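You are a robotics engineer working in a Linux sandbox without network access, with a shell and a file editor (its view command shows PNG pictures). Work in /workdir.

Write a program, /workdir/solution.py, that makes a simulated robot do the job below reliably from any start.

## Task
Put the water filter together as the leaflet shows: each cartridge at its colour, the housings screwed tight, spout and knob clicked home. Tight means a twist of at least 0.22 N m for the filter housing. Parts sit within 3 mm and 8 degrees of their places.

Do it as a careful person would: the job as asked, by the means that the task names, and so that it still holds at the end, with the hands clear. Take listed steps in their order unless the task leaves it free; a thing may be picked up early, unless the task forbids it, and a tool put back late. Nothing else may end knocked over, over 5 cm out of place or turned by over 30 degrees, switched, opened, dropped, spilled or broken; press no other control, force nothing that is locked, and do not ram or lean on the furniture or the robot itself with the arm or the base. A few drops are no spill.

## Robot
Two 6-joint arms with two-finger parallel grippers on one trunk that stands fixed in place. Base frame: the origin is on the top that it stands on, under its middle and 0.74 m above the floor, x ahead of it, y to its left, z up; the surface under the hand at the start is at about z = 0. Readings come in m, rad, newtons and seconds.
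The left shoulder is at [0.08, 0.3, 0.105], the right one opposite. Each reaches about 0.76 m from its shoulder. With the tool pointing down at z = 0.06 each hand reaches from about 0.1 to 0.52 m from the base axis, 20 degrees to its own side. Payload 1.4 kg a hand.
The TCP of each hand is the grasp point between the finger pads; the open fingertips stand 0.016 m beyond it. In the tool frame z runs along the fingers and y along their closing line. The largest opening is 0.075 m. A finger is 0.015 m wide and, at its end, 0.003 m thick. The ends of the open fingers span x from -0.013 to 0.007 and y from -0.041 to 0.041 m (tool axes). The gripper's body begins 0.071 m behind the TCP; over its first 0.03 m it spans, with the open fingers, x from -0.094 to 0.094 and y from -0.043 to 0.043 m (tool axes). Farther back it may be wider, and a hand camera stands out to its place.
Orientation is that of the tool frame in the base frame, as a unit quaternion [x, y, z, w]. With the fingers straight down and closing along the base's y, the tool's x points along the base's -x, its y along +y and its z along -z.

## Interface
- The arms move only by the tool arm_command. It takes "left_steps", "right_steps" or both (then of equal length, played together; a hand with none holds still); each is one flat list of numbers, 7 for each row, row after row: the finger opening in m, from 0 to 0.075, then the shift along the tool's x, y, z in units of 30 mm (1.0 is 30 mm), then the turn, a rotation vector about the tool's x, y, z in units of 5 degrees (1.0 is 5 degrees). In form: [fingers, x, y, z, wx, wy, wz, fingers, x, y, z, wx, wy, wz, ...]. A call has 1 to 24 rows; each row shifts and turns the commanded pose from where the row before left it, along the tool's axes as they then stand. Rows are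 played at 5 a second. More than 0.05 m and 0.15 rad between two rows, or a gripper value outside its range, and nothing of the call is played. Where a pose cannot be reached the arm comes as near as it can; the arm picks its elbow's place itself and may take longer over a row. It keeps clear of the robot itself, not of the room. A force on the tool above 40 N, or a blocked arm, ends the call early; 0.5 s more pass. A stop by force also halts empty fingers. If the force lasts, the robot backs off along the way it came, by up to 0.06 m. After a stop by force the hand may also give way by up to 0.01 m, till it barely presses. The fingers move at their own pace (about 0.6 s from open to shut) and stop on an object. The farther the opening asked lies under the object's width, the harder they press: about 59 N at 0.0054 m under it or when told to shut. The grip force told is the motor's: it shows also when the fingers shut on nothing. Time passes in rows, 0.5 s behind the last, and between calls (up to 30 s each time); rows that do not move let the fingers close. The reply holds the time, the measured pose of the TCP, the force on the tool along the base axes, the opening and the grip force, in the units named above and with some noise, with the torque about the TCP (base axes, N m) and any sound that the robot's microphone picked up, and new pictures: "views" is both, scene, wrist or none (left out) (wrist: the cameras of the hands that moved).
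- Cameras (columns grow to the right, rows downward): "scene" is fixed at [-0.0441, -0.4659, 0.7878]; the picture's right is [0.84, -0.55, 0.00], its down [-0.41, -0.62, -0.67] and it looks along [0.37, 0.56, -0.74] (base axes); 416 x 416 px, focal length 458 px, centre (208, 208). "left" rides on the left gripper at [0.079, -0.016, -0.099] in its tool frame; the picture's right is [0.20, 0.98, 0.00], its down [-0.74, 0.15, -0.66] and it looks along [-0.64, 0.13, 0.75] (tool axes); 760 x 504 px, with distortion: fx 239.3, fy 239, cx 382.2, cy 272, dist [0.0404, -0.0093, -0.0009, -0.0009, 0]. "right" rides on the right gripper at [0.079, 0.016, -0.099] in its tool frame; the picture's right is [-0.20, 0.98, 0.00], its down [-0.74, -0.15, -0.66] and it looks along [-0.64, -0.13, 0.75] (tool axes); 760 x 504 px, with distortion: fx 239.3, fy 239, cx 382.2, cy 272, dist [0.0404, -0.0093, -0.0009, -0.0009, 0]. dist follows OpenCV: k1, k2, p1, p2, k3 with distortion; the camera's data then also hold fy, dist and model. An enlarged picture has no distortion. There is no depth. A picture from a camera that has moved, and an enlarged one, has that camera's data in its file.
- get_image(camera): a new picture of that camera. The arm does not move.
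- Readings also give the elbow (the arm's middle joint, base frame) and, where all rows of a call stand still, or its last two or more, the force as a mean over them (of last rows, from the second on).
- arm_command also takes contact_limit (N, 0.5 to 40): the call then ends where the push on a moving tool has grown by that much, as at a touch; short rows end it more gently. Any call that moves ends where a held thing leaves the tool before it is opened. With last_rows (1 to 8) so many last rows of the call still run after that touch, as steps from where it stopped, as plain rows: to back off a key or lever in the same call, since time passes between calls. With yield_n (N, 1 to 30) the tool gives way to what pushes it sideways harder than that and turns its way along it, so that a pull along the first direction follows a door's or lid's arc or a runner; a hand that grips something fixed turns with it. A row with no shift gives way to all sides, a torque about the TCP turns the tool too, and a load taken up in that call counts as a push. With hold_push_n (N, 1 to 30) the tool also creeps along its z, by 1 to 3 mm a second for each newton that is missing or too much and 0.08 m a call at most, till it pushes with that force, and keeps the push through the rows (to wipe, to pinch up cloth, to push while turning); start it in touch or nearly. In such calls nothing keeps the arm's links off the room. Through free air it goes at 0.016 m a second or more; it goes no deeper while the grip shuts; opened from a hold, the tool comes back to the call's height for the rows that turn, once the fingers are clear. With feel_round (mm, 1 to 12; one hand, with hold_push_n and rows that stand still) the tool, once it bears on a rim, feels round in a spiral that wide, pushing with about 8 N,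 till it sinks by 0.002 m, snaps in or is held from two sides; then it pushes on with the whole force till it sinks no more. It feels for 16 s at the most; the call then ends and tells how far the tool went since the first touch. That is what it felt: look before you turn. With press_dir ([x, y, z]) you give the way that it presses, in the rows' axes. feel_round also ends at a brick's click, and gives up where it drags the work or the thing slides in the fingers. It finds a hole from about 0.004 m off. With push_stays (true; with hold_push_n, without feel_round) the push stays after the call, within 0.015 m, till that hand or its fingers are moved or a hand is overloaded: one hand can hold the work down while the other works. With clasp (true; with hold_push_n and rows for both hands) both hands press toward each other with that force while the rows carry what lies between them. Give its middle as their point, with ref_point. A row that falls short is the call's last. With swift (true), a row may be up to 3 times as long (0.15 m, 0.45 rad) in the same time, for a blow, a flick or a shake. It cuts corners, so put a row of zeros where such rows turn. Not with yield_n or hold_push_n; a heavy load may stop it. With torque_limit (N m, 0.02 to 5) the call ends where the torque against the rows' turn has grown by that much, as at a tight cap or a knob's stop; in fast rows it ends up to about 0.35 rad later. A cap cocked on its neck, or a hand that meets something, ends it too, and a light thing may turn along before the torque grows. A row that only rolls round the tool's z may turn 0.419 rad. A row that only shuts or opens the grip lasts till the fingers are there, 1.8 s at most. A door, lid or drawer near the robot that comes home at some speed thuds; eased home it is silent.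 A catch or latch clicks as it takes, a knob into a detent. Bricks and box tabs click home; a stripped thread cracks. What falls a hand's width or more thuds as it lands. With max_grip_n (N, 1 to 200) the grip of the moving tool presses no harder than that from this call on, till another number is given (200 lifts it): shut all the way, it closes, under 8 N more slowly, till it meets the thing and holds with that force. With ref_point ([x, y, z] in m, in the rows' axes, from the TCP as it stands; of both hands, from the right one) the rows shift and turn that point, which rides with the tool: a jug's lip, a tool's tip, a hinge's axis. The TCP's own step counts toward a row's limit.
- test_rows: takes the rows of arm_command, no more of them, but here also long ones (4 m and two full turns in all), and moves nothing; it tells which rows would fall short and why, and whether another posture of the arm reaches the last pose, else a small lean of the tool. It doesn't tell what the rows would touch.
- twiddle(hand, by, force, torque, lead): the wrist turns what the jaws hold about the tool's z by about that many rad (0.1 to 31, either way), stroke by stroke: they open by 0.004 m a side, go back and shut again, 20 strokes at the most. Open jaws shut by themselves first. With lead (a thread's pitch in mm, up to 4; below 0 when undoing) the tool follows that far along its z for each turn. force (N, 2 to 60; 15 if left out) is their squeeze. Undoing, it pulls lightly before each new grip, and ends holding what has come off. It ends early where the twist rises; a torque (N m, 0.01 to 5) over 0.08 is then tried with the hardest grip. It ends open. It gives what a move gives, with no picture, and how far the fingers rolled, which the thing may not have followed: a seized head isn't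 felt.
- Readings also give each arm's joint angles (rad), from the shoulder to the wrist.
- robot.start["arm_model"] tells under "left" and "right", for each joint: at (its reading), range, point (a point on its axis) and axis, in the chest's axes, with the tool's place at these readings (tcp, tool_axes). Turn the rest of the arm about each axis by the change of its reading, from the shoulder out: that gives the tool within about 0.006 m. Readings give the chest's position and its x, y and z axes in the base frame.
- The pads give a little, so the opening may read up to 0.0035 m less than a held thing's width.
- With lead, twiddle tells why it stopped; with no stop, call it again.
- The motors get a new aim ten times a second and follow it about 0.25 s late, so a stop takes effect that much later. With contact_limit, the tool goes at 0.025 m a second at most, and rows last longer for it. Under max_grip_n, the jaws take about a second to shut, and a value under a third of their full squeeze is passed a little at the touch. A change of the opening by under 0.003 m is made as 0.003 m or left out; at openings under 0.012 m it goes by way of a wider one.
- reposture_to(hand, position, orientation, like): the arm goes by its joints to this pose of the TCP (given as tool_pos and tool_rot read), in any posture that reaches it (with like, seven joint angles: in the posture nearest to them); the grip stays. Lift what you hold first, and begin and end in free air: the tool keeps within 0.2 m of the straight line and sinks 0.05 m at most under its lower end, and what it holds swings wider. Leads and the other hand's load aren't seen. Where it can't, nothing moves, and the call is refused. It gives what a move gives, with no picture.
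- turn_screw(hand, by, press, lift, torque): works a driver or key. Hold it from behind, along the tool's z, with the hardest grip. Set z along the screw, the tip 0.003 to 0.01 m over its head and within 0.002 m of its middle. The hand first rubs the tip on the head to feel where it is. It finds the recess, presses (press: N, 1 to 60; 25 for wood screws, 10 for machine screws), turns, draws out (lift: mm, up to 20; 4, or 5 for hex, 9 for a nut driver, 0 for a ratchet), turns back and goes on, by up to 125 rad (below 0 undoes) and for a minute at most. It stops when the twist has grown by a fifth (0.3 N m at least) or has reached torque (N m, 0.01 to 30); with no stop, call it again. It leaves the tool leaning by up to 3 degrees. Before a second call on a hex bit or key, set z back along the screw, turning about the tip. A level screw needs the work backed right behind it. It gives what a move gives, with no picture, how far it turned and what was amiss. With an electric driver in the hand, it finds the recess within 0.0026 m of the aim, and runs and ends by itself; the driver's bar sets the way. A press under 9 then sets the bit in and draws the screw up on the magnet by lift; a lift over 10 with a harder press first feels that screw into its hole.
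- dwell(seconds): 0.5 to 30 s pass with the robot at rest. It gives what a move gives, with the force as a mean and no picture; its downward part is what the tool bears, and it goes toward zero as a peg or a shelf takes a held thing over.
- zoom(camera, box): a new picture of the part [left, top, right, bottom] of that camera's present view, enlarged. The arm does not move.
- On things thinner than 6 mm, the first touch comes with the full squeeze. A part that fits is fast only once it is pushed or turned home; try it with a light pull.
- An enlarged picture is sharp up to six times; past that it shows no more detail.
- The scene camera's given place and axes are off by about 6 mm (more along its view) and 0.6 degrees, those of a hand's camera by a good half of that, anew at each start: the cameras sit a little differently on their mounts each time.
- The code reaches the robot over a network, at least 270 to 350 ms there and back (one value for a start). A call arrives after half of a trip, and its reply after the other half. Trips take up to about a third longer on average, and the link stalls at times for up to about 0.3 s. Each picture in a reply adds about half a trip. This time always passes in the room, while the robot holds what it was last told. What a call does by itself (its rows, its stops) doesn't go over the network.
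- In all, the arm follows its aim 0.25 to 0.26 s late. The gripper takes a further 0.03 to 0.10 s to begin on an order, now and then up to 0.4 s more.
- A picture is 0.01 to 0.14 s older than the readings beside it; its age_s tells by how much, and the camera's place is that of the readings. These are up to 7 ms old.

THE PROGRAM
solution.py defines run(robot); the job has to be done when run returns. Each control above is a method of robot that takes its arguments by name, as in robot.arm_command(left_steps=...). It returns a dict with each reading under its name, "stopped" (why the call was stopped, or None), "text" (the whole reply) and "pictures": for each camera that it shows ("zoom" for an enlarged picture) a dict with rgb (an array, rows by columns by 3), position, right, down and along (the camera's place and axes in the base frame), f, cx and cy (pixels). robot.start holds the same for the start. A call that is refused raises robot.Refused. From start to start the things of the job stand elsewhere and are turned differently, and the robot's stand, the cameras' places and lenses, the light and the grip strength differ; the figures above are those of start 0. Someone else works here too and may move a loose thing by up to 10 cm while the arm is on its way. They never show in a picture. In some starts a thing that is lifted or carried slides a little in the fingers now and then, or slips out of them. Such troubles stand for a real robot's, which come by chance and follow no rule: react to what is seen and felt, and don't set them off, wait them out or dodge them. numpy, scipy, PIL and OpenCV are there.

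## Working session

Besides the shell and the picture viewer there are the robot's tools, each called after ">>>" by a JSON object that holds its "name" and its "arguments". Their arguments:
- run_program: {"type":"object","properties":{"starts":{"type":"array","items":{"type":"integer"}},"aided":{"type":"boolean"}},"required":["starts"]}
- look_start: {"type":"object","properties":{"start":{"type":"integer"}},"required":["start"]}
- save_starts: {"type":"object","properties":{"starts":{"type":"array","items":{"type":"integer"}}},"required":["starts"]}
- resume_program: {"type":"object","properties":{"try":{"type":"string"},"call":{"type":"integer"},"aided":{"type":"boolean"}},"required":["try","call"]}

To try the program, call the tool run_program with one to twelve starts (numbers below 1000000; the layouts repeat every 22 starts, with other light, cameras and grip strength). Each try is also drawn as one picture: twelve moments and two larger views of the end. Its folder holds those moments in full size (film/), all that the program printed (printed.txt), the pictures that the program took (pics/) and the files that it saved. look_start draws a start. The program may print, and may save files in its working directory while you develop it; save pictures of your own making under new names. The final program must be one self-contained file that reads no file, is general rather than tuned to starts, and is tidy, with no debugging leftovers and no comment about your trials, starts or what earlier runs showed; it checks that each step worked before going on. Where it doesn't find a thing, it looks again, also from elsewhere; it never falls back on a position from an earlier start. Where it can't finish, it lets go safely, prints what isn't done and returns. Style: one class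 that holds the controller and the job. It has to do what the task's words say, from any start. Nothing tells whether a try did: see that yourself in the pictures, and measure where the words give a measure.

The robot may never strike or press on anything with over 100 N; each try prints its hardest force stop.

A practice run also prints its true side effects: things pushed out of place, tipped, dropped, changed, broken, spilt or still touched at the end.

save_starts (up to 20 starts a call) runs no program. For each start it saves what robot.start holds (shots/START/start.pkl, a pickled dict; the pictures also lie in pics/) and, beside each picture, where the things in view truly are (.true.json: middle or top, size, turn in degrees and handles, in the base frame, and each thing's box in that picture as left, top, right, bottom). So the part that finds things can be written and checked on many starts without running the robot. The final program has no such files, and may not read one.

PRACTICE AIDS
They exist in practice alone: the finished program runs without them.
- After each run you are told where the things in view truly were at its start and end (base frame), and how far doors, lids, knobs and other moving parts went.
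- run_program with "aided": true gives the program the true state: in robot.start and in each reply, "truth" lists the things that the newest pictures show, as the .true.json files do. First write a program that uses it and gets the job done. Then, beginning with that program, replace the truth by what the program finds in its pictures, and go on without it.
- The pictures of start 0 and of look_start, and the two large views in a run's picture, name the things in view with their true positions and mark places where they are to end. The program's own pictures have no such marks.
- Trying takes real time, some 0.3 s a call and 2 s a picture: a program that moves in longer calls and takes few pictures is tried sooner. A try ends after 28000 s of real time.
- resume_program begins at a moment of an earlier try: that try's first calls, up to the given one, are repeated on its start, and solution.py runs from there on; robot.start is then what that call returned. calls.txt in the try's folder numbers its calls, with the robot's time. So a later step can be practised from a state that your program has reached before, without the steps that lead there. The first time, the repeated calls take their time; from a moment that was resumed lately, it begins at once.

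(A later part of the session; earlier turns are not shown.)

View /workdir/pics/m.png

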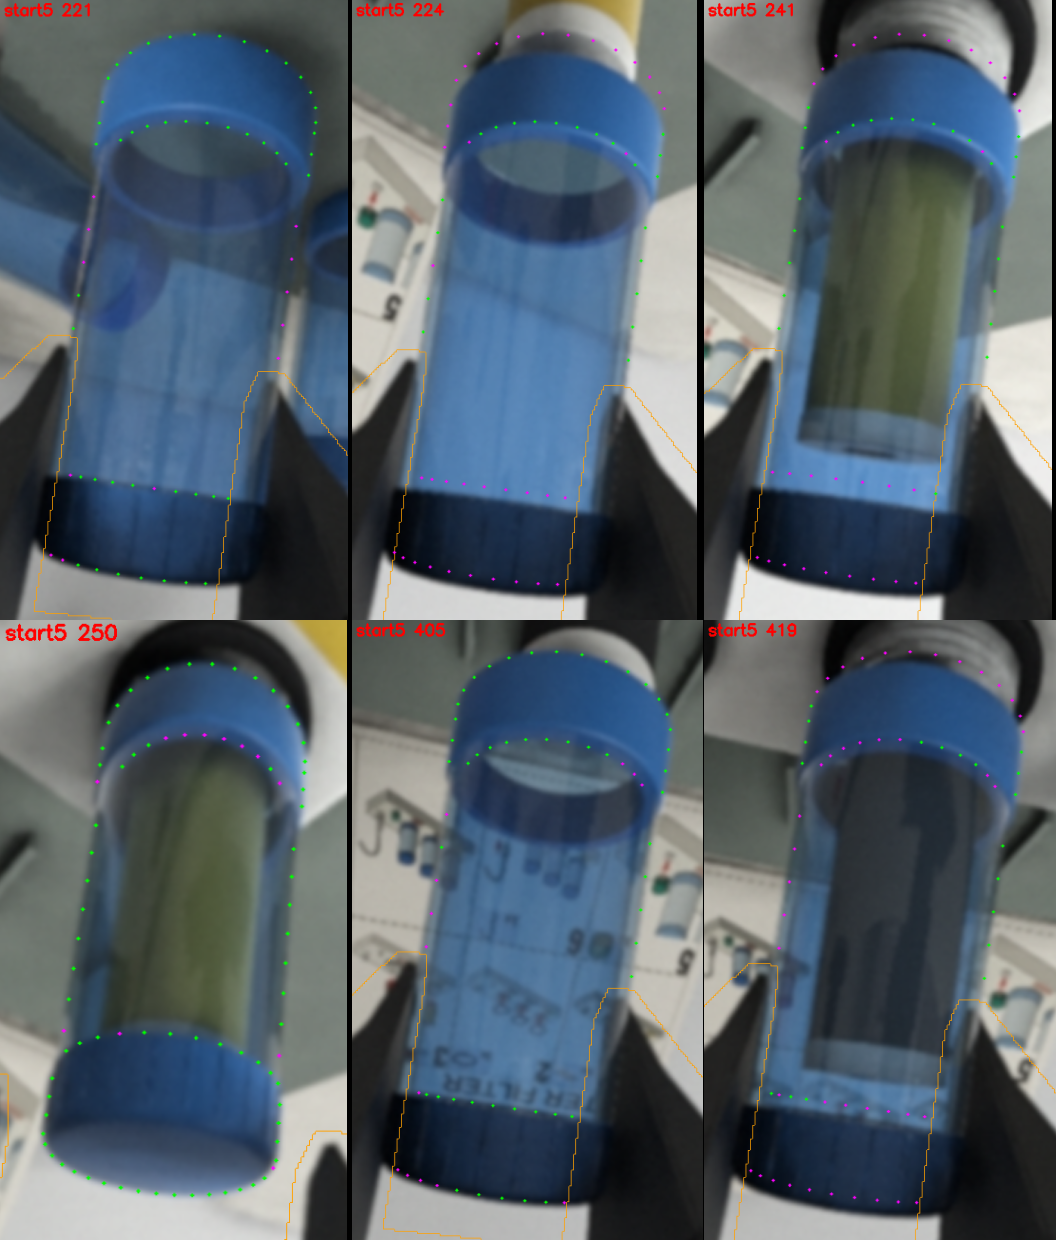

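```bash
cd /workdir/dev; wc -l src/*.py; cat src/10_geometry.py src/20_arm.py
```

```text
  127 src/10_geometry.py
  193 src/20_arm.py
  190 src/30_vision.py
  166 src/40_product.py
  144 src/50_finding.py
   41 src/55_grips.py
  221 src/60_motion.py
  138 src/70_looking.py
  137 src/72_parts.py
   90 src/80_plan.py
  305 src/90_job.py
 1752 total
"""Puts the three-stage water filter together with two soft, roughly calibrated arms.

Places are kept in the frame of the filter base: origin on the table under its middle, y along it
toward the first stage, z up. The base is the landmark by which cameras and arms are calibrated.
Poses are 4x4 matrices; a part's frame lies in the middle of its lower end, z along its axis.
"""
import math
from itertools import permutations
from types import SimpleNamespace as Record

import cv2
import numpy as np
from scipy.spatial.transform import Rotation

X, Y, Z = np.eye(3)
ORIGIN = np.zeros(3)


# ---------------------------------------------------------------- geometry

def norm(v):
    return np.linalg.norm(v, axis=-1)


def unit(v):
    return v / np.maximum(norm(v), 1e-12)[..., None]


def dot(a, b):
    return np.sum(a * b, -1)


def turn(axis, angle=1.0):
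    """Rotation matrices for the rotation vectors axis * angle."""
    v = np.asarray(axis) * np.asarray(angle)[..., None]
    size = norm(v)[..., None, None]
    k = np.cross(np.eye(3), unit(v)[..., None, :])
    return np.eye(3) + np.sin(size) * k + (1 - np.cos(size)) * (k @ k)


def frame(place=ORIGIN, axes=np.eye(3)):
    pose = np.zeros(np.broadcast_shapes(np.shape(place)[:-1], np.shape(axes)[:-2]) + (4, 4))
    pose[..., :3, :3], pose[..., :3, 3], pose[..., 3, 3] = axes, place, 1
    return pose


def inverse(pose):
    back = np.swapaxes(pose[..., :3, :3], -1, -2)
    return frame(-(back @ pose[..., :3, 3:])[..., 0], back)


def apply(pose, points):
    return np.asarray(points) @ np.swapaxes(pose[..., :3, :3], -1, -2) + pose[..., None, :3, 3]


def shifted(pose, by):
    return frame(pose[..., :3, 3] + by, pose[..., :3, :3])


def nudged(pose, step):
    """The pose shifted by step[:3] and turned about its own origin by step[3:]."""
    return frame(pose[:3, 3] + step[..., :3], turn(step[..., 3:]) @ pose[:3, :3])


def step_between(a, b):
    return np.r_[b[:3, 3] - a[:3, 3], Rotation.from_matrix(b[:3, :3] @ a[:3, :3].T).as_rotvec()]


def aligned(a, b):
    """The shortest rotation that takes direction a to direction b."""
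    axis = np.cross(a, b)
    return turn(unit(axis) if norm(axis) > 1e-9 else X, math.atan2(norm(axis), a @ b))


def grid(*ranges):
    return np.stack(np.meshgrid(*ranges, indexing='ij'), -1).reshape(-1, len(ranges))


def box(middle, half, axes=np.eye(3)):
    return Record(pose=frame(middle, axes), half=np.array(half, float), round=False)


def rod(a, b, radius):
    a, b = np.array(a, float), np.array(b, float)
    return Record(pose=frame((a + b) / 2, aligned(Z, unit(b - a))),
                  half=np.array([radius, radius, norm(b - a) / 2]), round=True)


def placed(pose, solids):
    return [Record(pose=pose @ s.pose, half=s.half, round=s.round) for s in solids]


def distance(points, solids, most=0.1):
    """Signed distance of each point from the nearest solid, up to the most."""
    flat = np.ascontiguousarray(points.reshape(-1, 3).T, np.float32)
    least = np.full(flat.shape[1], most, np.float32)
    low, high = flat.min(1, initial=9) - most, flat.max(1, initial=-9) + most
    for solid in solids:
        middle, axes = solid.pose[:3, 3], solid.pose[:3, :3]
        reach = abs(axes) @ solid.half
        if np.all((middle + reach > low) & (middle - reach < high)):
            x, y, z = np.abs(np.float32(axes.T) @ flat - np.float32(middle @ axes)[:, None])
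            hx, hy, hz = solid.half.tolist()
            over = (np.sqrt(x * x + y * y) - hx, z - hz) if solid.round else (x - hx, y - hy, z - hz)
            outside = np.sqrt(sum(np.maximum(o, 0) ** 2 for o in over))
            least = np.minimum(least, np.where(outside > 0, outside, np.maximum.reduce(over)))
    return least.reshape(points.shape[:-1])


def hidden(eye, points, solids, margin=0.002):
    """Which points have a solid, grown by the margin, between them and the eye."""
    result = np.zeros(len(points), bool)
    for solid in solids:
        to_solid = inverse(solid.pose)
        start = apply(to_solid, eye[None])[0]
        ray = apply(to_solid, points) - start + 1e-12
        half = solid.half + margin
        cuts = np.stack([(-half - start) / ray, (half - start) / ray])
        enter = np.maximum(cuts.min(0).max(1), 0)
        leave = np.minimum(cuts.max(0).min(1), 1 - 3 * abs(margin) / norm(ray))
        hit = enter < leave
        if solid.round:
            nearest = np.clip(-(ray[:, :2] @ start[:2]) / dot(ray[:, :2], ray[:, :2]), enter, leave)
            hit &= norm(start[:2] + nearest[:, None] * ray[:, :2]) < half[0]
        result |= hit
    return result


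# ---------------------------------------------------------------- the arms

JOINT_AXES = np.array([Z, Y, Y, Y, Z, X])
JOINT_PLACES = np.array([(0, 0, 0), (0.02, 0, 0.105), (0, 0, 0.264), (0.245, 0, 0.06), (0.074, 0, 0), (0, 0, 0)])
FLANGE = frame((0.1663, 0, -0.044), turn(Y, math.pi / 2))
LOWEST = np.array([-2.0, -1.2, -1.5359, -1.5359, -1.5359, -2.0595])
HIGHEST = np.array([2.0, 2.0595, 1.2, 1.5359, 1.5359, 2.0595])
USUAL = np.array([0, 0.2, -0.2, 1.0, 0, 0])
FRICTION = np.array([4.5, 11, 10, 6, 6, 5.5]) / 1000        # rad by which each joint trails its aim
STIFFNESS = np.array([80, 80, 80, 10, 10, 10])              # N m per rad
BACKLASH = 0.003
LINK_MASSES = np.array([0, 1.4, 1.0, 0.45, 0.4, 0.7])
LINK_MIDDLES = np.array([(0, 0, 0, 1), (0, 0, 0.132, 1), (0.1225, 0, 0.03, 1), (0.037, 0, 0, 1),
                         (0.02, 0, 0, 1), (0.075, 0, -0.005, 1)])
WIDEST = 0.075
DOWN = turn(Y, math.pi)

# What makes an arm lie elsewhere than it reads: for each joint an offset, a gain, bending and play
# under gravity, and play against its motion; then shift and turn of the foot and of the camera.
ERROR_MEAN = np.r_[[0] * 6, 0, 6, -4, -10, -2, 0, [0] * 12, -2, [0] * 5, 0, 0, 0, 0, -15, 0, [0] * 6] / 1000
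ERROR_SPREAD = np.r_[25, 25, 25, 30, 30, 30, [10] * 6, 3, 4, 4, 15, 15, 15, [4] * 6, 2, 1, 1, 1, 2, 2,
                     15, 15, 5, 8, 9, 20, 0.7, 0.7, 0.7, 4, 4, 4] / 1000
JOINT_SCATTER = 0.002                                       # rad left unexplained by that model

# A finger's sections in the tool frame (mm): z, its far edge in x, its thickness. Its near face is x = 7.
FINGER = np.array([(16, -4, 3), (9, -10.5, 4.2), (0, -18.5, 5.8), (-11, -28, 7.7), (-20, -36, 11),
                   (-34, -49, 17), (-46, -65, 22), (-56, -96, 28), (-70, -96, 29)])
# The edges of a finger that its own camera sees as the outline (mm).
FINGER_OUTER = np.array([(6.9, 2.8, 15.9), (6.9, 5.7, -0.1), (7.1, 7.5, -11), (7.3, 10.8, -19.6),
                         (7.3, 15.4, -30.5), (7.4, 21.1, -44.2), (6.2, 25, -51.2)])
FINGER_INNER = np.array([(-3.2, 0.2, 17.1), (-10.5, 0.2, 9.2), (-18, 0.2, 0.7), (-34.2, 1.3, -17.7),
                         (-49.9, 2.3, -35.4)])


def links(q):
    """Frames of the six links and of the tool, seen from the arm's foot."""
    joints = frame(JOINT_PLACES, turn(JOINT_AXES, q))
    frames = [joints[..., 0, :, :]]
    for i in range(1, 6):
        frames.append(frames[-1] @ joints[..., i, :, :])
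    return np.stack(frames + [frames[-1] @ FLANGE], -3)


def joint_angles(tool):
    """Angles that give the tool this pose seen from the foot, and how far the elbow is still bent."""
    hand = tool @ inverse(FLANGE)
    wrist = hand[..., :3, 3]
    swing = np.arctan2(wrist[..., 1], wrist[..., 0])
    axes = turn(Z, -swing) @ hand[..., :3, :3]
    pitch = (np.arctan2(-axes[..., 2, 0], axes[..., 0, 0]) + math.pi / 2) % math.tau - math.pi / 2
    out = norm(wrist[..., :2]) - 0.02 - 0.074 * np.cos(pitch)
    up = wrist[..., 2] - 0.105 + 0.074 * np.sin(pitch)
    upper, fore, span = 0.264, math.hypot(0.245, 0.06), np.hypot(out, up)
    above = np.arccos(np.clip((upper ** 2 + span ** 2 - fore ** 2) / (2 * upper * span), -1, 1))
    below = np.arccos(np.clip((fore ** 2 + span ** 2 - upper ** 2) / (2 * fore * span), -1, 1))
    shoulder = math.pi / 2 - np.arctan2(up, out) - above
    forearm = math.atan2(0.06, 0.245) - np.arctan2(up, out) + below
    q = [swing, shoulder, forearm - shoulder, pitch - forearm, np.arcsin(np.clip(axes[..., 1, 0], -1, 1)),
         np.arctan2(-axes[..., 1, 2], axes[..., 1, 1])]
    return np.stack(q, -1), above + below


def new_arm(name):
    side = 1 if name == 'left' else -1
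    right, down = unit(np.array([0.2032 * side, 0.9791, -0.0003])), np.array([-0.7386, 0.1532 * side, -0.6565])
    along = unit(np.cross(right, down))
    mount = frame((0.079, -0.0163 * side, -0.099), np.c_[right, np.cross(along, right), along])
    foot = frame((0.06, 0.3 * side, 0))
    return Record(name=name, side=side, told_foot=foot, told_mount=mount, foot=foot, mount=mount,
                  errors=ERROR_MEAN.copy(), doubt=np.diag(ERROR_SPREAD ** 2), sightings=[],
                  local=np.zeros(6), local_q=USUAL, q=None, lag=np.zeros(6), way=np.zeros(6),
                  opening=WIDEST, width=WIDEST, held=None, in_hand=None, way_out=None)


def error_terms(q, way):
    frames = links(q)[..., :6, :, :]
    moments = (frames @ LINK_MIDDLES[:, :, None])[..., :3, 0] * LINK_MASSES[:, None]
    borne = np.cumsum(LINK_MASSES[::-1])[::-1]
    lever = np.cumsum(moments[..., ::-1, :], -2)[..., ::-1, :] - borne[:, None] * frames[..., :3, 3]
    load = dot((frames[..., :3, :3] @ JOINT_AXES[:, :, None])[..., 0], np.cross(lever, -9.81 * Z))
    return np.stack([np.ones_like(q), q - USUAL, load, np.tanh(load / 0.05), way + 0 * q], -2)


def angle_errors(arm, q, way, local=True):
    errors = np.sum(error_terms(q, way) * arm.errors[:30].reshape(5, 6), -2)
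    return errors + local * arm.local * np.exp(-8 * norm(q - arm.local_q) ** 2)[..., None]


def true_foot(arm):
    return nudged(arm.foot, arm.errors[30:36])


def true_links(arm, q=None, way=None, local=True):
    """Where the links and the tool truly are at these readings."""
    q, way = arm.q if q is None else q, arm.way if way is None else way
    return true_foot(arm) @ links(q + angle_errors(arm, q, way, local))


def tool_pose(arm, q=None):
    return true_links(arm, q)[..., 6, :, :]


def readings_for(arm, tool, way=None):
    """The readings at which the tool truly has this pose, and the room (rad) left to the limits."""
    true, bend = joint_angles(inverse(true_foot(arm)) @ tool)
    q = true
    for _ in range(2):
        q = true - angle_errors(arm, q, arm.way if way is None else way)
    return q, np.minimum(np.minimum(q - LOWEST, HIGHEST - q).min(-1), bend / 2 - 0.15)


def camera_model(arm, q, way, local=False):
    """The hand camera's pose, and how it changes with the arm's errors and with its joints."""
    frames = true_links(arm, q, way, local)
    camera = frames[6] @ nudged(arm.mount, arm.errors[36:])

    def turning(axes, about):
        return np.vstack([np.cross(axes, camera[:3, 3] - about).T, axes.T])

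    by_joint = turning((frames[:6, :3, :3] @ JOINT_AXES[:, :, None])[..., 0], frames[:6, :3, 3])
    by_error = np.hstack([by_joint * term for term in error_terms(q, way)]
                         + [np.eye(6)[:, :3], turning(np.eye(3), true_foot(arm)[:3, 3]),
                            np.kron(np.eye(2), frames[6, :3, :3])])
    return camera, by_error, by_joint


def model_scatter(by_joint):
    return by_joint @ by_joint.T * JOINT_SCATTER ** 2 + np.diag([0.0003] * 3 + [0.001] * 3) ** 2


def calibrate(arm):
    """Fits the arm's errors to all its sightings of the base; the last one also corrects it locally."""
    if not arm.sightings:
        return
    for _ in range(2):
        weight = np.diag(ERROR_SPREAD ** -2.0)
        pull = weight @ (ERROR_MEAN - arm.errors)
        for seen in arm.sightings:
            camera, by_error, by_joint = camera_model(arm, seen.q, seen.way)
            soften = np.linalg.inv(np.eye(6) + seen.weight @ model_scatter(by_joint))
            miss = step_between(camera, seen.pose)
            known = soften @ seen.weight
            trust = 1.0 if seen is arm.sightings[-1] else 1 / (1 + miss @ known @ miss / 40)
            weight += trust * by_error.T @ known @ by_error
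            pull += trust * by_error.T @ (known @ miss + soften @ seen.pull)
        arm.doubt = np.linalg.inv(weight)
        arm.errors = arm.errors + arm.doubt @ pull
    seen = arm.sightings[-1]
    camera, _, by_joint = camera_model(arm, seen.q, seen.way)
    weight = by_joint.T @ seen.weight @ by_joint + np.eye(6) / (1.5 * JOINT_SCATTER) ** 2
    arm.local = np.linalg.solve(weight, by_joint.T @ (seen.weight @ step_between(camera, seen.pose) + seen.pull))
    arm.local_q = seen.q


def finger_points(opening):
    """Points (m) on the skin of the two fingers, one array for each."""
    points = [(x, y, z) for z, far, thick in FINGER for y in (0.03 * (16 - z), thick)
              for x in np.linspace(far, 7, 2 + int((7 - far) / (10 if z > -30 else 22)))]
    return [(np.array(points) / 1000 + Y * opening / 2) * [1, side, 1] for side in (1, -1)]


def hand_balls(side, opening):
    """The hand as balls (x, y, z, radius) in the tool frame."""
    lens = np.array([0.088, -0.018 * side, -0.111])
    balls = [(*p, 0) for finger in finger_points(opening) for p in finger]
    balls += [(x, y, -0.078, 0.016) for x in np.linspace(-0.082, -0.005, 5) for y in (-0.033, -0.011, 0.011, 0.033)]
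    balls += [(-0.044, 0, z, 0.034) for z in (-0.11, -0.135)] + [(*lens, 0.022)]
    balls += [(*p, 0.013) for p in np.linspace((-0.005, 0, -0.122), lens, 5)[:-1]]
    return np.array(balls)


def link_balls(frames):
    """Upper arm, forearm and wrist as balls of 0.048 m."""
    shoulder, elbow, fore_end, wrist = (frames[..., i, :3, 3] for i in (1, 2, 3, 4))
    spans = [(shoulder, elbow, (0.45, 0.7, 1)), (elbow, fore_end, (0.25, 0.5, 0.75, 1)), (fore_end, wrist, (0.5, 1))]
    return np.stack([a + (b - a) * share for a, b, shares in spans for share in shares], -2)


def arm_solids(arm, q=None):
    frames = true_links(arm, q)
    joints = frames[1:5, :3, 3]
    reach = arm.width / 2 + 0.029
    hand = [box((-0.044, 0, -0.07), (0.052, reach, 0.022)), rod((-0.044, 0, -0.09), (-0.044, 0, -0.2), 0.04),
            box((-0.018, 0, -0.016), (0.028, reach - 0.012, 0.033)), box((0.05, 0, -0.114), (0.055, 0.032, 0.018))]
    return [rod(a - 0.04 * unit(b - a), b + 0.04 * unit(b - a), 0.05) for a, b in zip(joints, joints[1:])] \
        + placed(frames[6], hand)


def tool_axes(heading, tilt):
    """Fingers down, their tips leaning by the tilt toward the heading, the camera on the other side."""
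    return turn(Z, heading) @ turn(Y, -np.asarray(tilt)) @ DOWN
```

```bash
cd /workdir/dev; cat src/30_vision.py src/40_product.py
```

```text
# ---------------------------------------------------------------- pictures

# Weights of red, green and blue whose sum falls from the inside of an edge to its outside.
LIGHT = np.ones(3) / 3
INK = -np.array([0, 0.3, 0.7])
ANY = np.zeros(3)                                           # any change of colour will do


def new_view(picture):
    left, _, right = np.linalg.svd(np.c_[picture['right'], picture['down'], picture['along']])
    return Record(image=cv2.GaussianBlur(picture['rgb'].astype(np.float32), (0, 0), 0.6),
                  pose=frame(picture['position'], left @ right), bend=picture.get('dist'),
                  focal=np.array([picture['f'], picture.get('fy', picture['f'])]),
                  centre=np.array([picture['cx'], picture['cy']]) - 0.5,
                  free=np.ones(picture['rgb'].shape[:2], np.uint8), solids=[])


def project(view, points):
    """Pixels of the points; those far to the side or behind land outside the picture."""
    local = (points - view.pose[:3, 3]) @ view.pose[:3, :3]
    depth = np.maximum(local[..., 2], 0.25 * norm(local[..., :2]) + 1e-9)
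    x, y = local[..., 0] / depth, local[..., 1] / depth
    if view.bend is not None:
        k1, k2, p1, p2, _ = view.bend
        r2 = np.minimum(x * x + y * y, 4.5)
        scale = 1 + r2 * (k1 + r2 * k2)
        x, y = x * scale + 2 * p1 * x * y + p2 * (r2 + 2 * x * x), y * scale + p1 * (r2 + 2 * y * y) + 2 * p2 * x * y
    return np.stack([x, y], -1) * view.focal + view.centre


def sample(image, pixels, how=cv2.INTER_LINEAR):
    """The image's values at the pixels, zero outside it."""
    flat = pixels.reshape(-1, 2).astype(np.float32)
    rows = np.resize(flat, (len(flat) // 1024 + 1, 1024, 2))
    values = cv2.remap(image, rows, None, how).reshape((-1,) + image.shape[2:])
    return values[:len(flat)].reshape(pixels.shape[:-1] + image.shape[2:])


def mask_hand(view, opening):
    """Marks what the camera's own hand covers; the view's pose is that in the tool frame."""
    palm = grid((-0.1, -0.04, 0.009), np.linspace(-1, 1, 7) * (opening / 2 + 0.031), (-0.061, -0.09))
    for piece in finger_points(opening) + [palm]:
        cv2.fillConvexPoly(view.free, cv2.convexHull(project(view, piece).astype(np.int32)), 0)
    view.free = cv2.erode(view.free, np.ones((7, 7), np.uint8))


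def in_sight(view, points, solids=()):
    return (sample(view.free, project(view, points), cv2.INTER_NEAREST) > 0) \
        & ~hidden(view.pose[:3, 3], points, view.solids + list(solids))


def edge_rows(points, tangents, outward, colour, keep=True):
    """Edge points as rows: place, direction, the way out of the thing, colour weights."""
    rows = np.hstack(np.broadcast_arrays(points, tangents, outward, colour))
    return rows[np.broadcast_to(keep, len(rows))]


def line(a, b, count, outward, colour, keep=True):
    shares = (np.arange(count)[:, None] + 0.5) / count
    return edge_rows(a + shares * (b - a), unit(b - a), outward, colour, keep)


def spokes(count):
    angles = np.arange(count) * math.tau / count
    return np.c_[np.cos(angles), np.sin(angles), 0 * angles]


def circle(middle, radius, count, colour, keep=True):
    out = spokes(count)
    return edge_rows(middle + radius * out, np.cross(Z, out), out, colour, keep)


def grazing(a, b, radius, eye, side):
    """The normal with which a ray from the eye grazes a rod, on the side that is given."""
    along = unit(b - a)
    to_eye = eye - a - along * ((eye - a) @ along)
    across = unit(np.cross(along, to_eye))
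    share = min(radius / norm(to_eye), 1.0)
    return unit(to_eye) * share + across * math.copysign(math.sqrt(1 - share ** 2), across @ side)


def slab_outline(slab, rounding, corner, eye, spacing, colour):
    """The outline of an upright box with rounded edges, without its corners."""
    rows = []
    for across, along in ((X, Y), (Y, X)):
        half = along * (slab.half @ along - corner)
        for face in (across, -across):
            for lid in (Z, -Z):
                middle = slab.pose[:3, 3] + (face + lid) * (slab.half - rounding)
                out = grazing(middle - half, middle + half, rounding, eye, face + lid)
                rows.append(line(middle - half + rounding * out, middle + half + rounding * out,
                                 int(2 * norm(half) / spacing), out, colour, out @ face >= 0 and out @ lid >= 0))
    return np.vstack(rows)


def moved(pose, edges):
    axes = pose[:3, :3].T
    return np.hstack([apply(pose, edges[:, :3]), edges[:, 3:6] @ axes, edges[:, 6:9] @ axes, edges[:, 9:]])


def trace(view, edges, reach):
    """Seeks each edge point across its edge, within reach pixels.

    Gives by how many pixels the edge lies off, how that changes with the point's place, and
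    whether an edge was there.
    """
    pixels = project(view, edges[:, :3])
    slopes = (project(view, edges[:, None, :3] + 1e-5 * np.eye(3)) - pixels[:, None]) / 1e-5
    along = unit(np.einsum('nk,nkj->nj', edges[:, 3:6], slopes))
    across = along[:, ::-1] * [1, -1]
    across *= np.where(np.einsum('nk,nkj,nj->n', edges[:, 6:9], slopes, across) < 0, -1, 1)[:, None]
    offsets = np.arange(-reach - 1.5, reach + 1.6, 0.5)
    strip = sum(sample(view.image, (pixels + k * along)[:, None] + offsets[:, None] * across[:, None]) for k in (-1, 0, 1)) / 3
    profile = dot(strip, edges[:, None, 9:])
    fall = np.where(edges[:, 9:].any(1)[:, None], profile[:, :-4] - profile[:, 4:], norm(strip[:, :-4] - strip[:, 4:]))
    offsets = offsets[3:-3]
    peak = (fall[:, 1:-1] >= fall[:, :-2]) & (fall[:, 1:-1] > fall[:, 2:])
    merit = np.where(peak, fall[:, 1:-1] / (abs(profile[:, 3:-3]) + 25), 0) / (1 + 0.5 * (offsets / reach) ** 2)
    best = np.argmax(merit >= np.where(edges[:, 9:].any(1), 0.6, 1)[:, None] * merit.max(1, keepdims=True), 1)
    rows = np.arange(len(best))
    before, at, after = (fall[rows, best + i] for i in range(3))
    off = offsets[best] + 0.25 * np.clip((before - after) / np.minimum(before - 2 * at + after, -1e-6), -1, 1)
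    return off, np.einsum('nkj,nj->nk', slopes, across), peak[rows, best] & (at > 10)


def fit_pose(pose, prior, doubt, evidence, reaches, sign=1):
    """Lays edges on pictures by moving a thing (sign 1) or the camera (sign -1).

    evidence(pose, reach) lists views with the edges that they should show. The prior pose and its
    covariance hold what the pictures leave open.
    """
    prior_weight = np.linalg.inv(doubt)
    for reach in reaches:
        offs, slopes, expected = [np.zeros(0)], [np.zeros((0, 6))], 0
        for view, edges in evidence(pose, reach):
            if len(edges):
                off, slope, found = trace(view, edges, reach)
                offs.append(off[found])
                slopes.append(sign * np.hstack([slope, np.cross(edges[:, :3] - pose[:3, 3], slope)])[found])
                expected += len(edges)
        off, slope = np.concatenate(offs), np.vstack(slopes)
        step, home = np.zeros(6), step_between(pose, prior)
        for scale in (reach, reach / 2, reach / 4, reach / 4):
            trust = 1 / (1 + ((off - slope @ step) / scale) ** 2) / max(0.8, reach / 3) ** 2
            weight = slope.T @ (trust[:, None] * slope)
            step = np.linalg.solve(weight + prior_weight, slope.T @ (trust * off) + prior_weight @ home)
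        pose = nudged(pose, step)
    left = off - slope @ step
    good = int(np.sum(abs(left) < reaches[-1] / 2))
    return Record(pose=pose, weight=weight, pull=slope.T @ (trust * left), good=good,
                  share=good / max(expected, 1), doubt=np.linalg.inv(weight + prior_weight))


def best_move(view, edges, moves, width):
    """Of these rigid moves, the one that lays the edges on the most contrast, width pixels to each side."""
    rays = edges[:, :3] - view.pose[:3, 3]
    out = unit(np.cross(rays, edges[:, 3:6]))
    out *= (np.sign(dot(out, edges[:, 6:9])) * width * norm(rays) / view.focal[0])[:, None]
    scores = []
    for batch in np.array_split(moves, len(moves) // 1000 + 1):
        pixels = [project(view, apply(batch, edges[:, :3] + side * out)) for side in (-1, 1)]
        inner, outer = (dot(sample(view.image, p), edges[:, 9:]) for p in pixels)
        free = sample(view.free, pixels[0], cv2.INTER_NEAREST) * sample(view.free, pixels[1], cv2.INTER_NEAREST)
        scores.append(np.sum(np.clip(inner - outer, -30, 50) * free, 1))
    return moves[np.argmax(np.concatenate(scores))]


def fit_mount(arm, views):
    """Finds the camera's true place on the hand from the outline of the open fingers."""
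    view = Record(**{**vars(views[0]), 'image': np.mean([v.image for v in views], 0), 'pose': arm.told_mount,
                     'free': np.ones_like(views[0].free)})
    rows = []
    for mirror in ([1, 1, 1], [1, -1, 1]):
        outer, inner = ((corners / 1000 + Y * WIDEST / 2) * mirror for corners in (FINGER_OUTER, FINGER_INNER))
        rows += [line(a, b, 5, Y * mirror, -LIGHT) for a, b in zip(outer, outer[1:])]
        rows += [line(a, b, 4, -Y * mirror, -LIGHT) for a, b in zip(inner, inner[1:])]
        rows.append(line(outer[0] - 0.0026 * Y * mirror, outer[0], 1, Z, -LIGHT))
    edges, axes = np.vstack(rows), arm.told_mount[:3, :3]
    across = np.arange(-0.012, 0.0121, 0.0015)
    move = best_move(view, edges, frame(grid(across, across, np.arange(-0.022, 0.0221, 0.002)) @ axes.T), 3)

    def evidence(pose, _):
        view.pose = pose
        return [(view, edges)]

    spread = np.kron(np.eye(2), axes) * [0.003, 0.003, 0.006, 0.003, 0.003, 0.003]
    return fit_pose(inverse(move) @ arm.told_mount, arm.told_mount, spread @ spread.T, evidence,
                    (6, 4, 3, 2, 1.5), -1)


# ---------------------------------------------------------------- the filter and its parts

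BASE_TOP, BOARD_TOP = 0.0455, 0.01
BASE = box((0, 0, (BOARD_TOP + BASE_TOP) / 2), (0.05, 0.165, (BASE_TOP - BOARD_TOP) / 2))
BOARD = box((0.0743, -0.0003, BOARD_TOP / 2), (0.165, 0.36, BOARD_TOP / 2))
TABLE = box((0, 0, -0.5), (2, 2, 0.5))
# The hands stay over the work: off the leaflet that leans behind the board, and off whatever is beyond.
SURROUNDINGS = [box((0.443, 0, 0.072), (0.1, 0.31, 0.2), turn(Y, 0.52)), box((0.92, 0, 0), (0.5, 2, 2)),
                box((0, 1.19, 0), (2, 0.5, 2)), box((0, -1.19, 0), (2, 0.5, 2))]
NECKS = np.array([(0, y, BASE_TOP) for y in (0.12, 0.038, -0.044)])
LABELS = NECKS - 0.0387 * X
NECK_TOP, SPIGOT_TOP = 0.0615, 0.08
STEM, STEM_TOP = np.array([-0.026, -0.114, BASE_TOP]), 0.06
SOCKET, SOCKET_TOP = np.array([0.02, -0.138, BASE_TOP]), 0.063
HOLDER, HOLDER_TOP = np.array([0.15, -0.16, BOARD_TOP]), 0.028
RAIL_TOP = 0.019
RAILS = [box((0.135, y + side, 0.0145), (0.031, 0.002, 0.0045)) for y in (0.195, 0.103, 0.011) for side in (-0.0135, 0.0135)]


def post(foot, top, radius):
    return rod(foot, (foot[0], foot[1], top), radius)


FITTINGS = [post(neck, top, radius) for neck in NECKS for top, radius in ((NECK_TOP, 0.022), (SPIGOT_TOP, 0.006))] \
    + [post(STEM, STEM_TOP, 0.004), post(SOCKET, SOCKET_TOP, 0.012), post(HOLDER, HOLDER_TOP, 0.011)] + RAILS

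FLOORS = [BOARD] + [box((0.135, y, 0.0145), (0.031, 0.016, 0.0045)) for y in (0.195, 0.103, 0.011)] + [BASE]

# Tints: the direction of a colour in the log ratios of red and blue to green, and its least strength.
TINTS = {'yellow': (0.2, -0.98, 0.25), 'red': (0.96, -0.29, 0.4), 'blue': (-0.75, 0.66, 0.12), 'teal': (-0.99, -0.1, 0.4)}
CARTRIDGE_COLOURS = ('black', 'yellow', 'red')
COLOURS = ['unseen', 'plain', 'black', *TINTS]
HUES = {'yellow': np.array([0.5, 0.5, -1]), 'red': np.array([1, -0.5, -0.5]), 'black': -LIGHT,
        'blue': np.array([-1, 0, 1]), 'teal': np.array([-1, 0.7, 0.3]), 'chrome': ANY}
SPOUT_LINE = np.array([(0, 0, z) for z in np.arange(0.056, 0.112, 0.008)]
                      + [(0.032 - 0.032 * math.cos(a), 0, 0.1165 + 0.032 * math.sin(a)) for a in np.linspace(0, 2.9, 12)])


def probes(inside, outside):
    """Points that should and should not show a part's colour, with weights.

    Their coordinates (mm) run across the line of sight, toward the eye, toward the rim that outlines the
    top, and along the axis.
    """
    return np.vstack([np.c_[np.array(points) / 1000, np.full(len(points), weight / len(points))]
                      for points, weight in ((inside, 1), (outside, -1.5))])


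def solid_probes(radius, length, rows):
    def outline(r, beyond):
        sides = [(side * r, 0, 0, z) for side in (-1, 1) for z in np.linspace(0.1, 0.9, rows) * length]
        return sides + [(r * math.sin(a), 0, way * r * math.cos(a), z) for a in (-0.8, 0, 0.8)
                        for way, z in ((1, length + beyond), (-1, -beyond))]

    return probes(outline(0.75 * radius, -3) + [(0, 0, 0, length / 2)], outline(radius + 4, 2))


def round_kind(name, radius, length, **details):
    skin = [(*(radius * out + z * Z), 0) for z in np.linspace(0, length, 2 + int(length / 0.02)) for out in spokes(12)]
    return Record(name=name, radius=radius, length=length, solids=[rod(ORIGIN, length * Z, radius)],
                  skin=np.array(skin), **details)


# A part is gripped at one of the heights on its axis, or that far aside of it, with the tool tilted against
# it by one of the tilts (degrees), and pinched so far beyond the TCP. On its way down to its seat it is
# measured anew at each of the stops.
SEAL = round_kind(
    'seal', 0.0275, 0.004, width=0.005, heights=(0.0015,), asides=(-0.025, 0.025), tilts=(0, 10, 20),
    pinch=0.013, squeeze=15, stops=(0.019, 0.003, 0),
    probes=probes(np.c_[25 * spokes(16), [2] * 16], np.c_[np.vstack([17 * spokes(8), 34 * spokes(8)]), [2] * 16]))
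CARTRIDGE = round_kind(
    'cartridge', 0.0177, 0.09, width=0.0345, heights=(0.076, 0.06, 0.045), asides=(0,), tilts=range(-90, 91, 15),
    pinch=0.003, squeeze=35, stops=(0.024, 0.022),
    probes=probes([(x, y, 0, z) for x, y in ((-12, 12), (0, 17), (12, 12)) for z in (14, 35, 55, 76)],
                  [(x, 0, 0, z) for x in (-22, 22) for z in (20, 45, 70)]
                  + [(x, 16, 0, z) for x in (-8, 8) for z in (3, 87)] + [(0, 0, 13, 90), (0, 0, -13, 0)]))
HOUSING = round_kind(
    'housing', 0.0268, 0.112, width=0.052, heights=(0.1, 0.075, 0.056), asides=(0,), tilts=range(-90, 91, 15),
    pinch=0.002, squeeze=40, stops=(0.099, 0.08, 0.008, 0.005), probes=solid_probes(27, 112, 4))
KNOB = round_kind(
    'knob', 0.0127, 0.022, width=0.025, heights=(0.013,), asides=(0,), tilts=range(-90, 91, 15),
    pinch=0.008, squeeze=45, stops=(0.015, 0.013), probes=solid_probes(13, 22, 2))
SPOUT = Record(
    name='spout', radius=0.007, length=0.153, width=0.008, heights=(0.11, 0.1, 0.085), asides=(0,),
    tilts=range(-80, 81, 20), pinch=0.002, squeeze=200, stops=(0.022, 0.02),
    solids=[rod(ORIGIN, 0.05 * Z, 0.009), rod(0.05 * Z, SPOUT_LINE[7], 0.0045)]
    + [rod(a, 2 * b - a, 0.0055) for a, b in zip(SPOUT_LINE[7::2], SPOUT_LINE[8::2])],
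    skin=np.array([(0, 0, z, 0.009) for z in (0.009, 0.022, 0.035, 0.048)] + [(*p, 0.006) for p in SPOUT_LINE]))
THREAD = 0.0095                                             # how far a housing sinks as it is screwed on


def leaflet_steps(label_colours):
    """Each step: the kind and colour of its part, the seat where the part is let go, and its home under that."""
    def step(kind, colour, place, height, sink=0.0, heading=0.0):
        home = frame((*place[:2], height), turn(Z, heading))
        return Record(kind=kind, colour=colour, home=home, seat=shifted(home, sink * Z), part=None, tries=0)

    return [step(SEAL, 'black', neck, BASE_TOP, 0.019) for neck in NECKS] \
        + [step(CARTRIDGE, colour, neck, NECK_TOP) for neck, colour in zip(NECKS, label_colours)] \
        + [step(HOUSING, 'blue', neck, 0.0495, THREAD) for neck in NECKS] \
        + [step(KNOB, 'teal', STEM, 0.049), step(SPOUT, 'chrome', SOCKET, 0.046, heading=-math.pi / 2)]


def rim_edges(eye, radius, height, way, rounding, colour, side=1):
    """The outline of a round part's rounded rim at the end that faces this way; side -1 for the rim of a hole."""
    rim = circle(height * Z - way * rounding, radius - side * rounding, 32, colour)
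    out = side * rim[:, 6:9]
    normal = unit(np.cross(rim[:, 3:6], eye - rim[:, :3]))
    normal *= np.sign(dot(normal, out + way))[:, None]
    return edge_rows(rim[:, :3] + rounding * normal, rim[:, 3:6], normal, colour, (dot(normal, out) > 0) & (normal @ way > 0))


def band_edges(eye, radius, ends, colour, roundings=(None, None), count=10):
    """The outline of a stretch of a round part. An end with no rounding only borders on the next stretch."""
    low, high = ends[0] * Z, ends[1] * Z
    sides = [grazing(low, high, radius, eye, sign * np.cross(Z, eye)) for sign in (1, -1)]
    rows = [line(low + radius * out, high + radius * out, count, out, colour, norm(eye[:2]) > 1.2 * radius) for out in sides]
    for end, way, rounding in zip(ends, (-Z, Z), roundings):
        if rounding is None:
            rim = circle(end * Z, radius, 32, colour)
            rows.append(edge_rows(rim[:, :3], rim[:, 3:6], way, colour, dot(rim[:, 6:9], unit(eye - rim[:, :3])) > 0.2))
        else:
            rows.append(rim_edges(eye, radius, end, way, rounding, colour))
    return np.vstack(rows)


def part_edges(part, eye):
    """The edges that the part shows to an eye, both in the part's frame."""
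    kind, colour = part.kind, HUES[part.colour]
    if kind is SEAL:
        return np.vstack([rim_edges(eye, radius, height, way, 0.001, colour, side)
                          for radius, side in ((0.0275, 1), (0.0225, -1)) for height, way in ((0, -Z), (0.004, Z))])
    if kind is CARTRIDGE:
        bores = [circle(z * Z, 0.0065, 12, -LIGHT, way * unit(eye - z * Z)[2] > 0.35) for z, way in ((0, -1), (0.09, 1))]
        return np.vstack([band_edges(eye, 0.0177, (0.008, 0.082), colour, count=16)] + bores)
    if kind is HOUSING:
        rows = np.vstack([band_edges(eye, 0.0264, (0.094, 0.112), colour, (None, 0.003), 4),
                          band_edges(eye, 0.0268, (0, 0.016), colour, (0, None), 3)])
        inner = (rows[:, 2] > 0.015) & (rows[:, 2] < 0.095) & (abs(rows[:, 8]) == 1)
        rows[inner, 9:] = ANY
        rows[inner & (rows[:, 8] * (eye[2] - rows[:, 2]) > 0), :2] *= 0.865       # seen through the clear wall
        tube = band_edges(eye, 0.0255, (0.022, 0.088), ANY, count=8)
        return np.vstack([rows, tube[abs(tube[:, 5]) > 0.5]])
    if kind is KNOB:
        return band_edges(eye, 0.0127, (0, 0.022), colour, (0.0005, 0.003), 5)
    rows = [band_edges(eye, 0.009, (0.018, 0.049), ANY, count=8)[:16], band_edges(eye, 0.005, (0.001, 0.016), ANY, count=4)[:8]]
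    for a, b in zip(SPOUT_LINE, SPOUT_LINE[1:]):
        for sign in (1, -1):
            out = grazing(a, b, 0.0045, eye, sign * np.cross(b - a, eye - a))
            rows.append(line(a + 0.0045 * out, b + 0.0045 * out, 2, out, ANY, abs(unit(b - a) @ unit(eye - a)) < 0.9))
    return np.vstack(rows)


def station_edges(eye, rough=False):
    """Edges of base, board and labels. A rough search leaves out the edge that the leaflet stands near."""
    board = slab_outline(BOARD, 0.003, 0.025, eye, 0.016, -LIGHT)
    rows = [slab_outline(BASE, 0.0059, 0.008, eye, 0.008, LIGHT), board[~(rough & (board[:, 0] > 0.225))]]
    for neck, label in zip(NECKS, LABELS):
        for side in (1, -1):
            long_side, short_side = label + side * 0.0054 * X, label + side * 0.0199 * Y
            rows.append(line(long_side - 0.017 * Y, long_side + 0.017 * Y, 8, side * X, INK))
            rows.append(line(short_side - 0.004 * X, short_side + 0.004 * X, 4, side * Y, INK))
        rows.append(circle(neck + (SPIGOT_TOP - BASE_TOP) * Z, 0.003, 8, -LIGHT))
    return np.vstack(rows)
```

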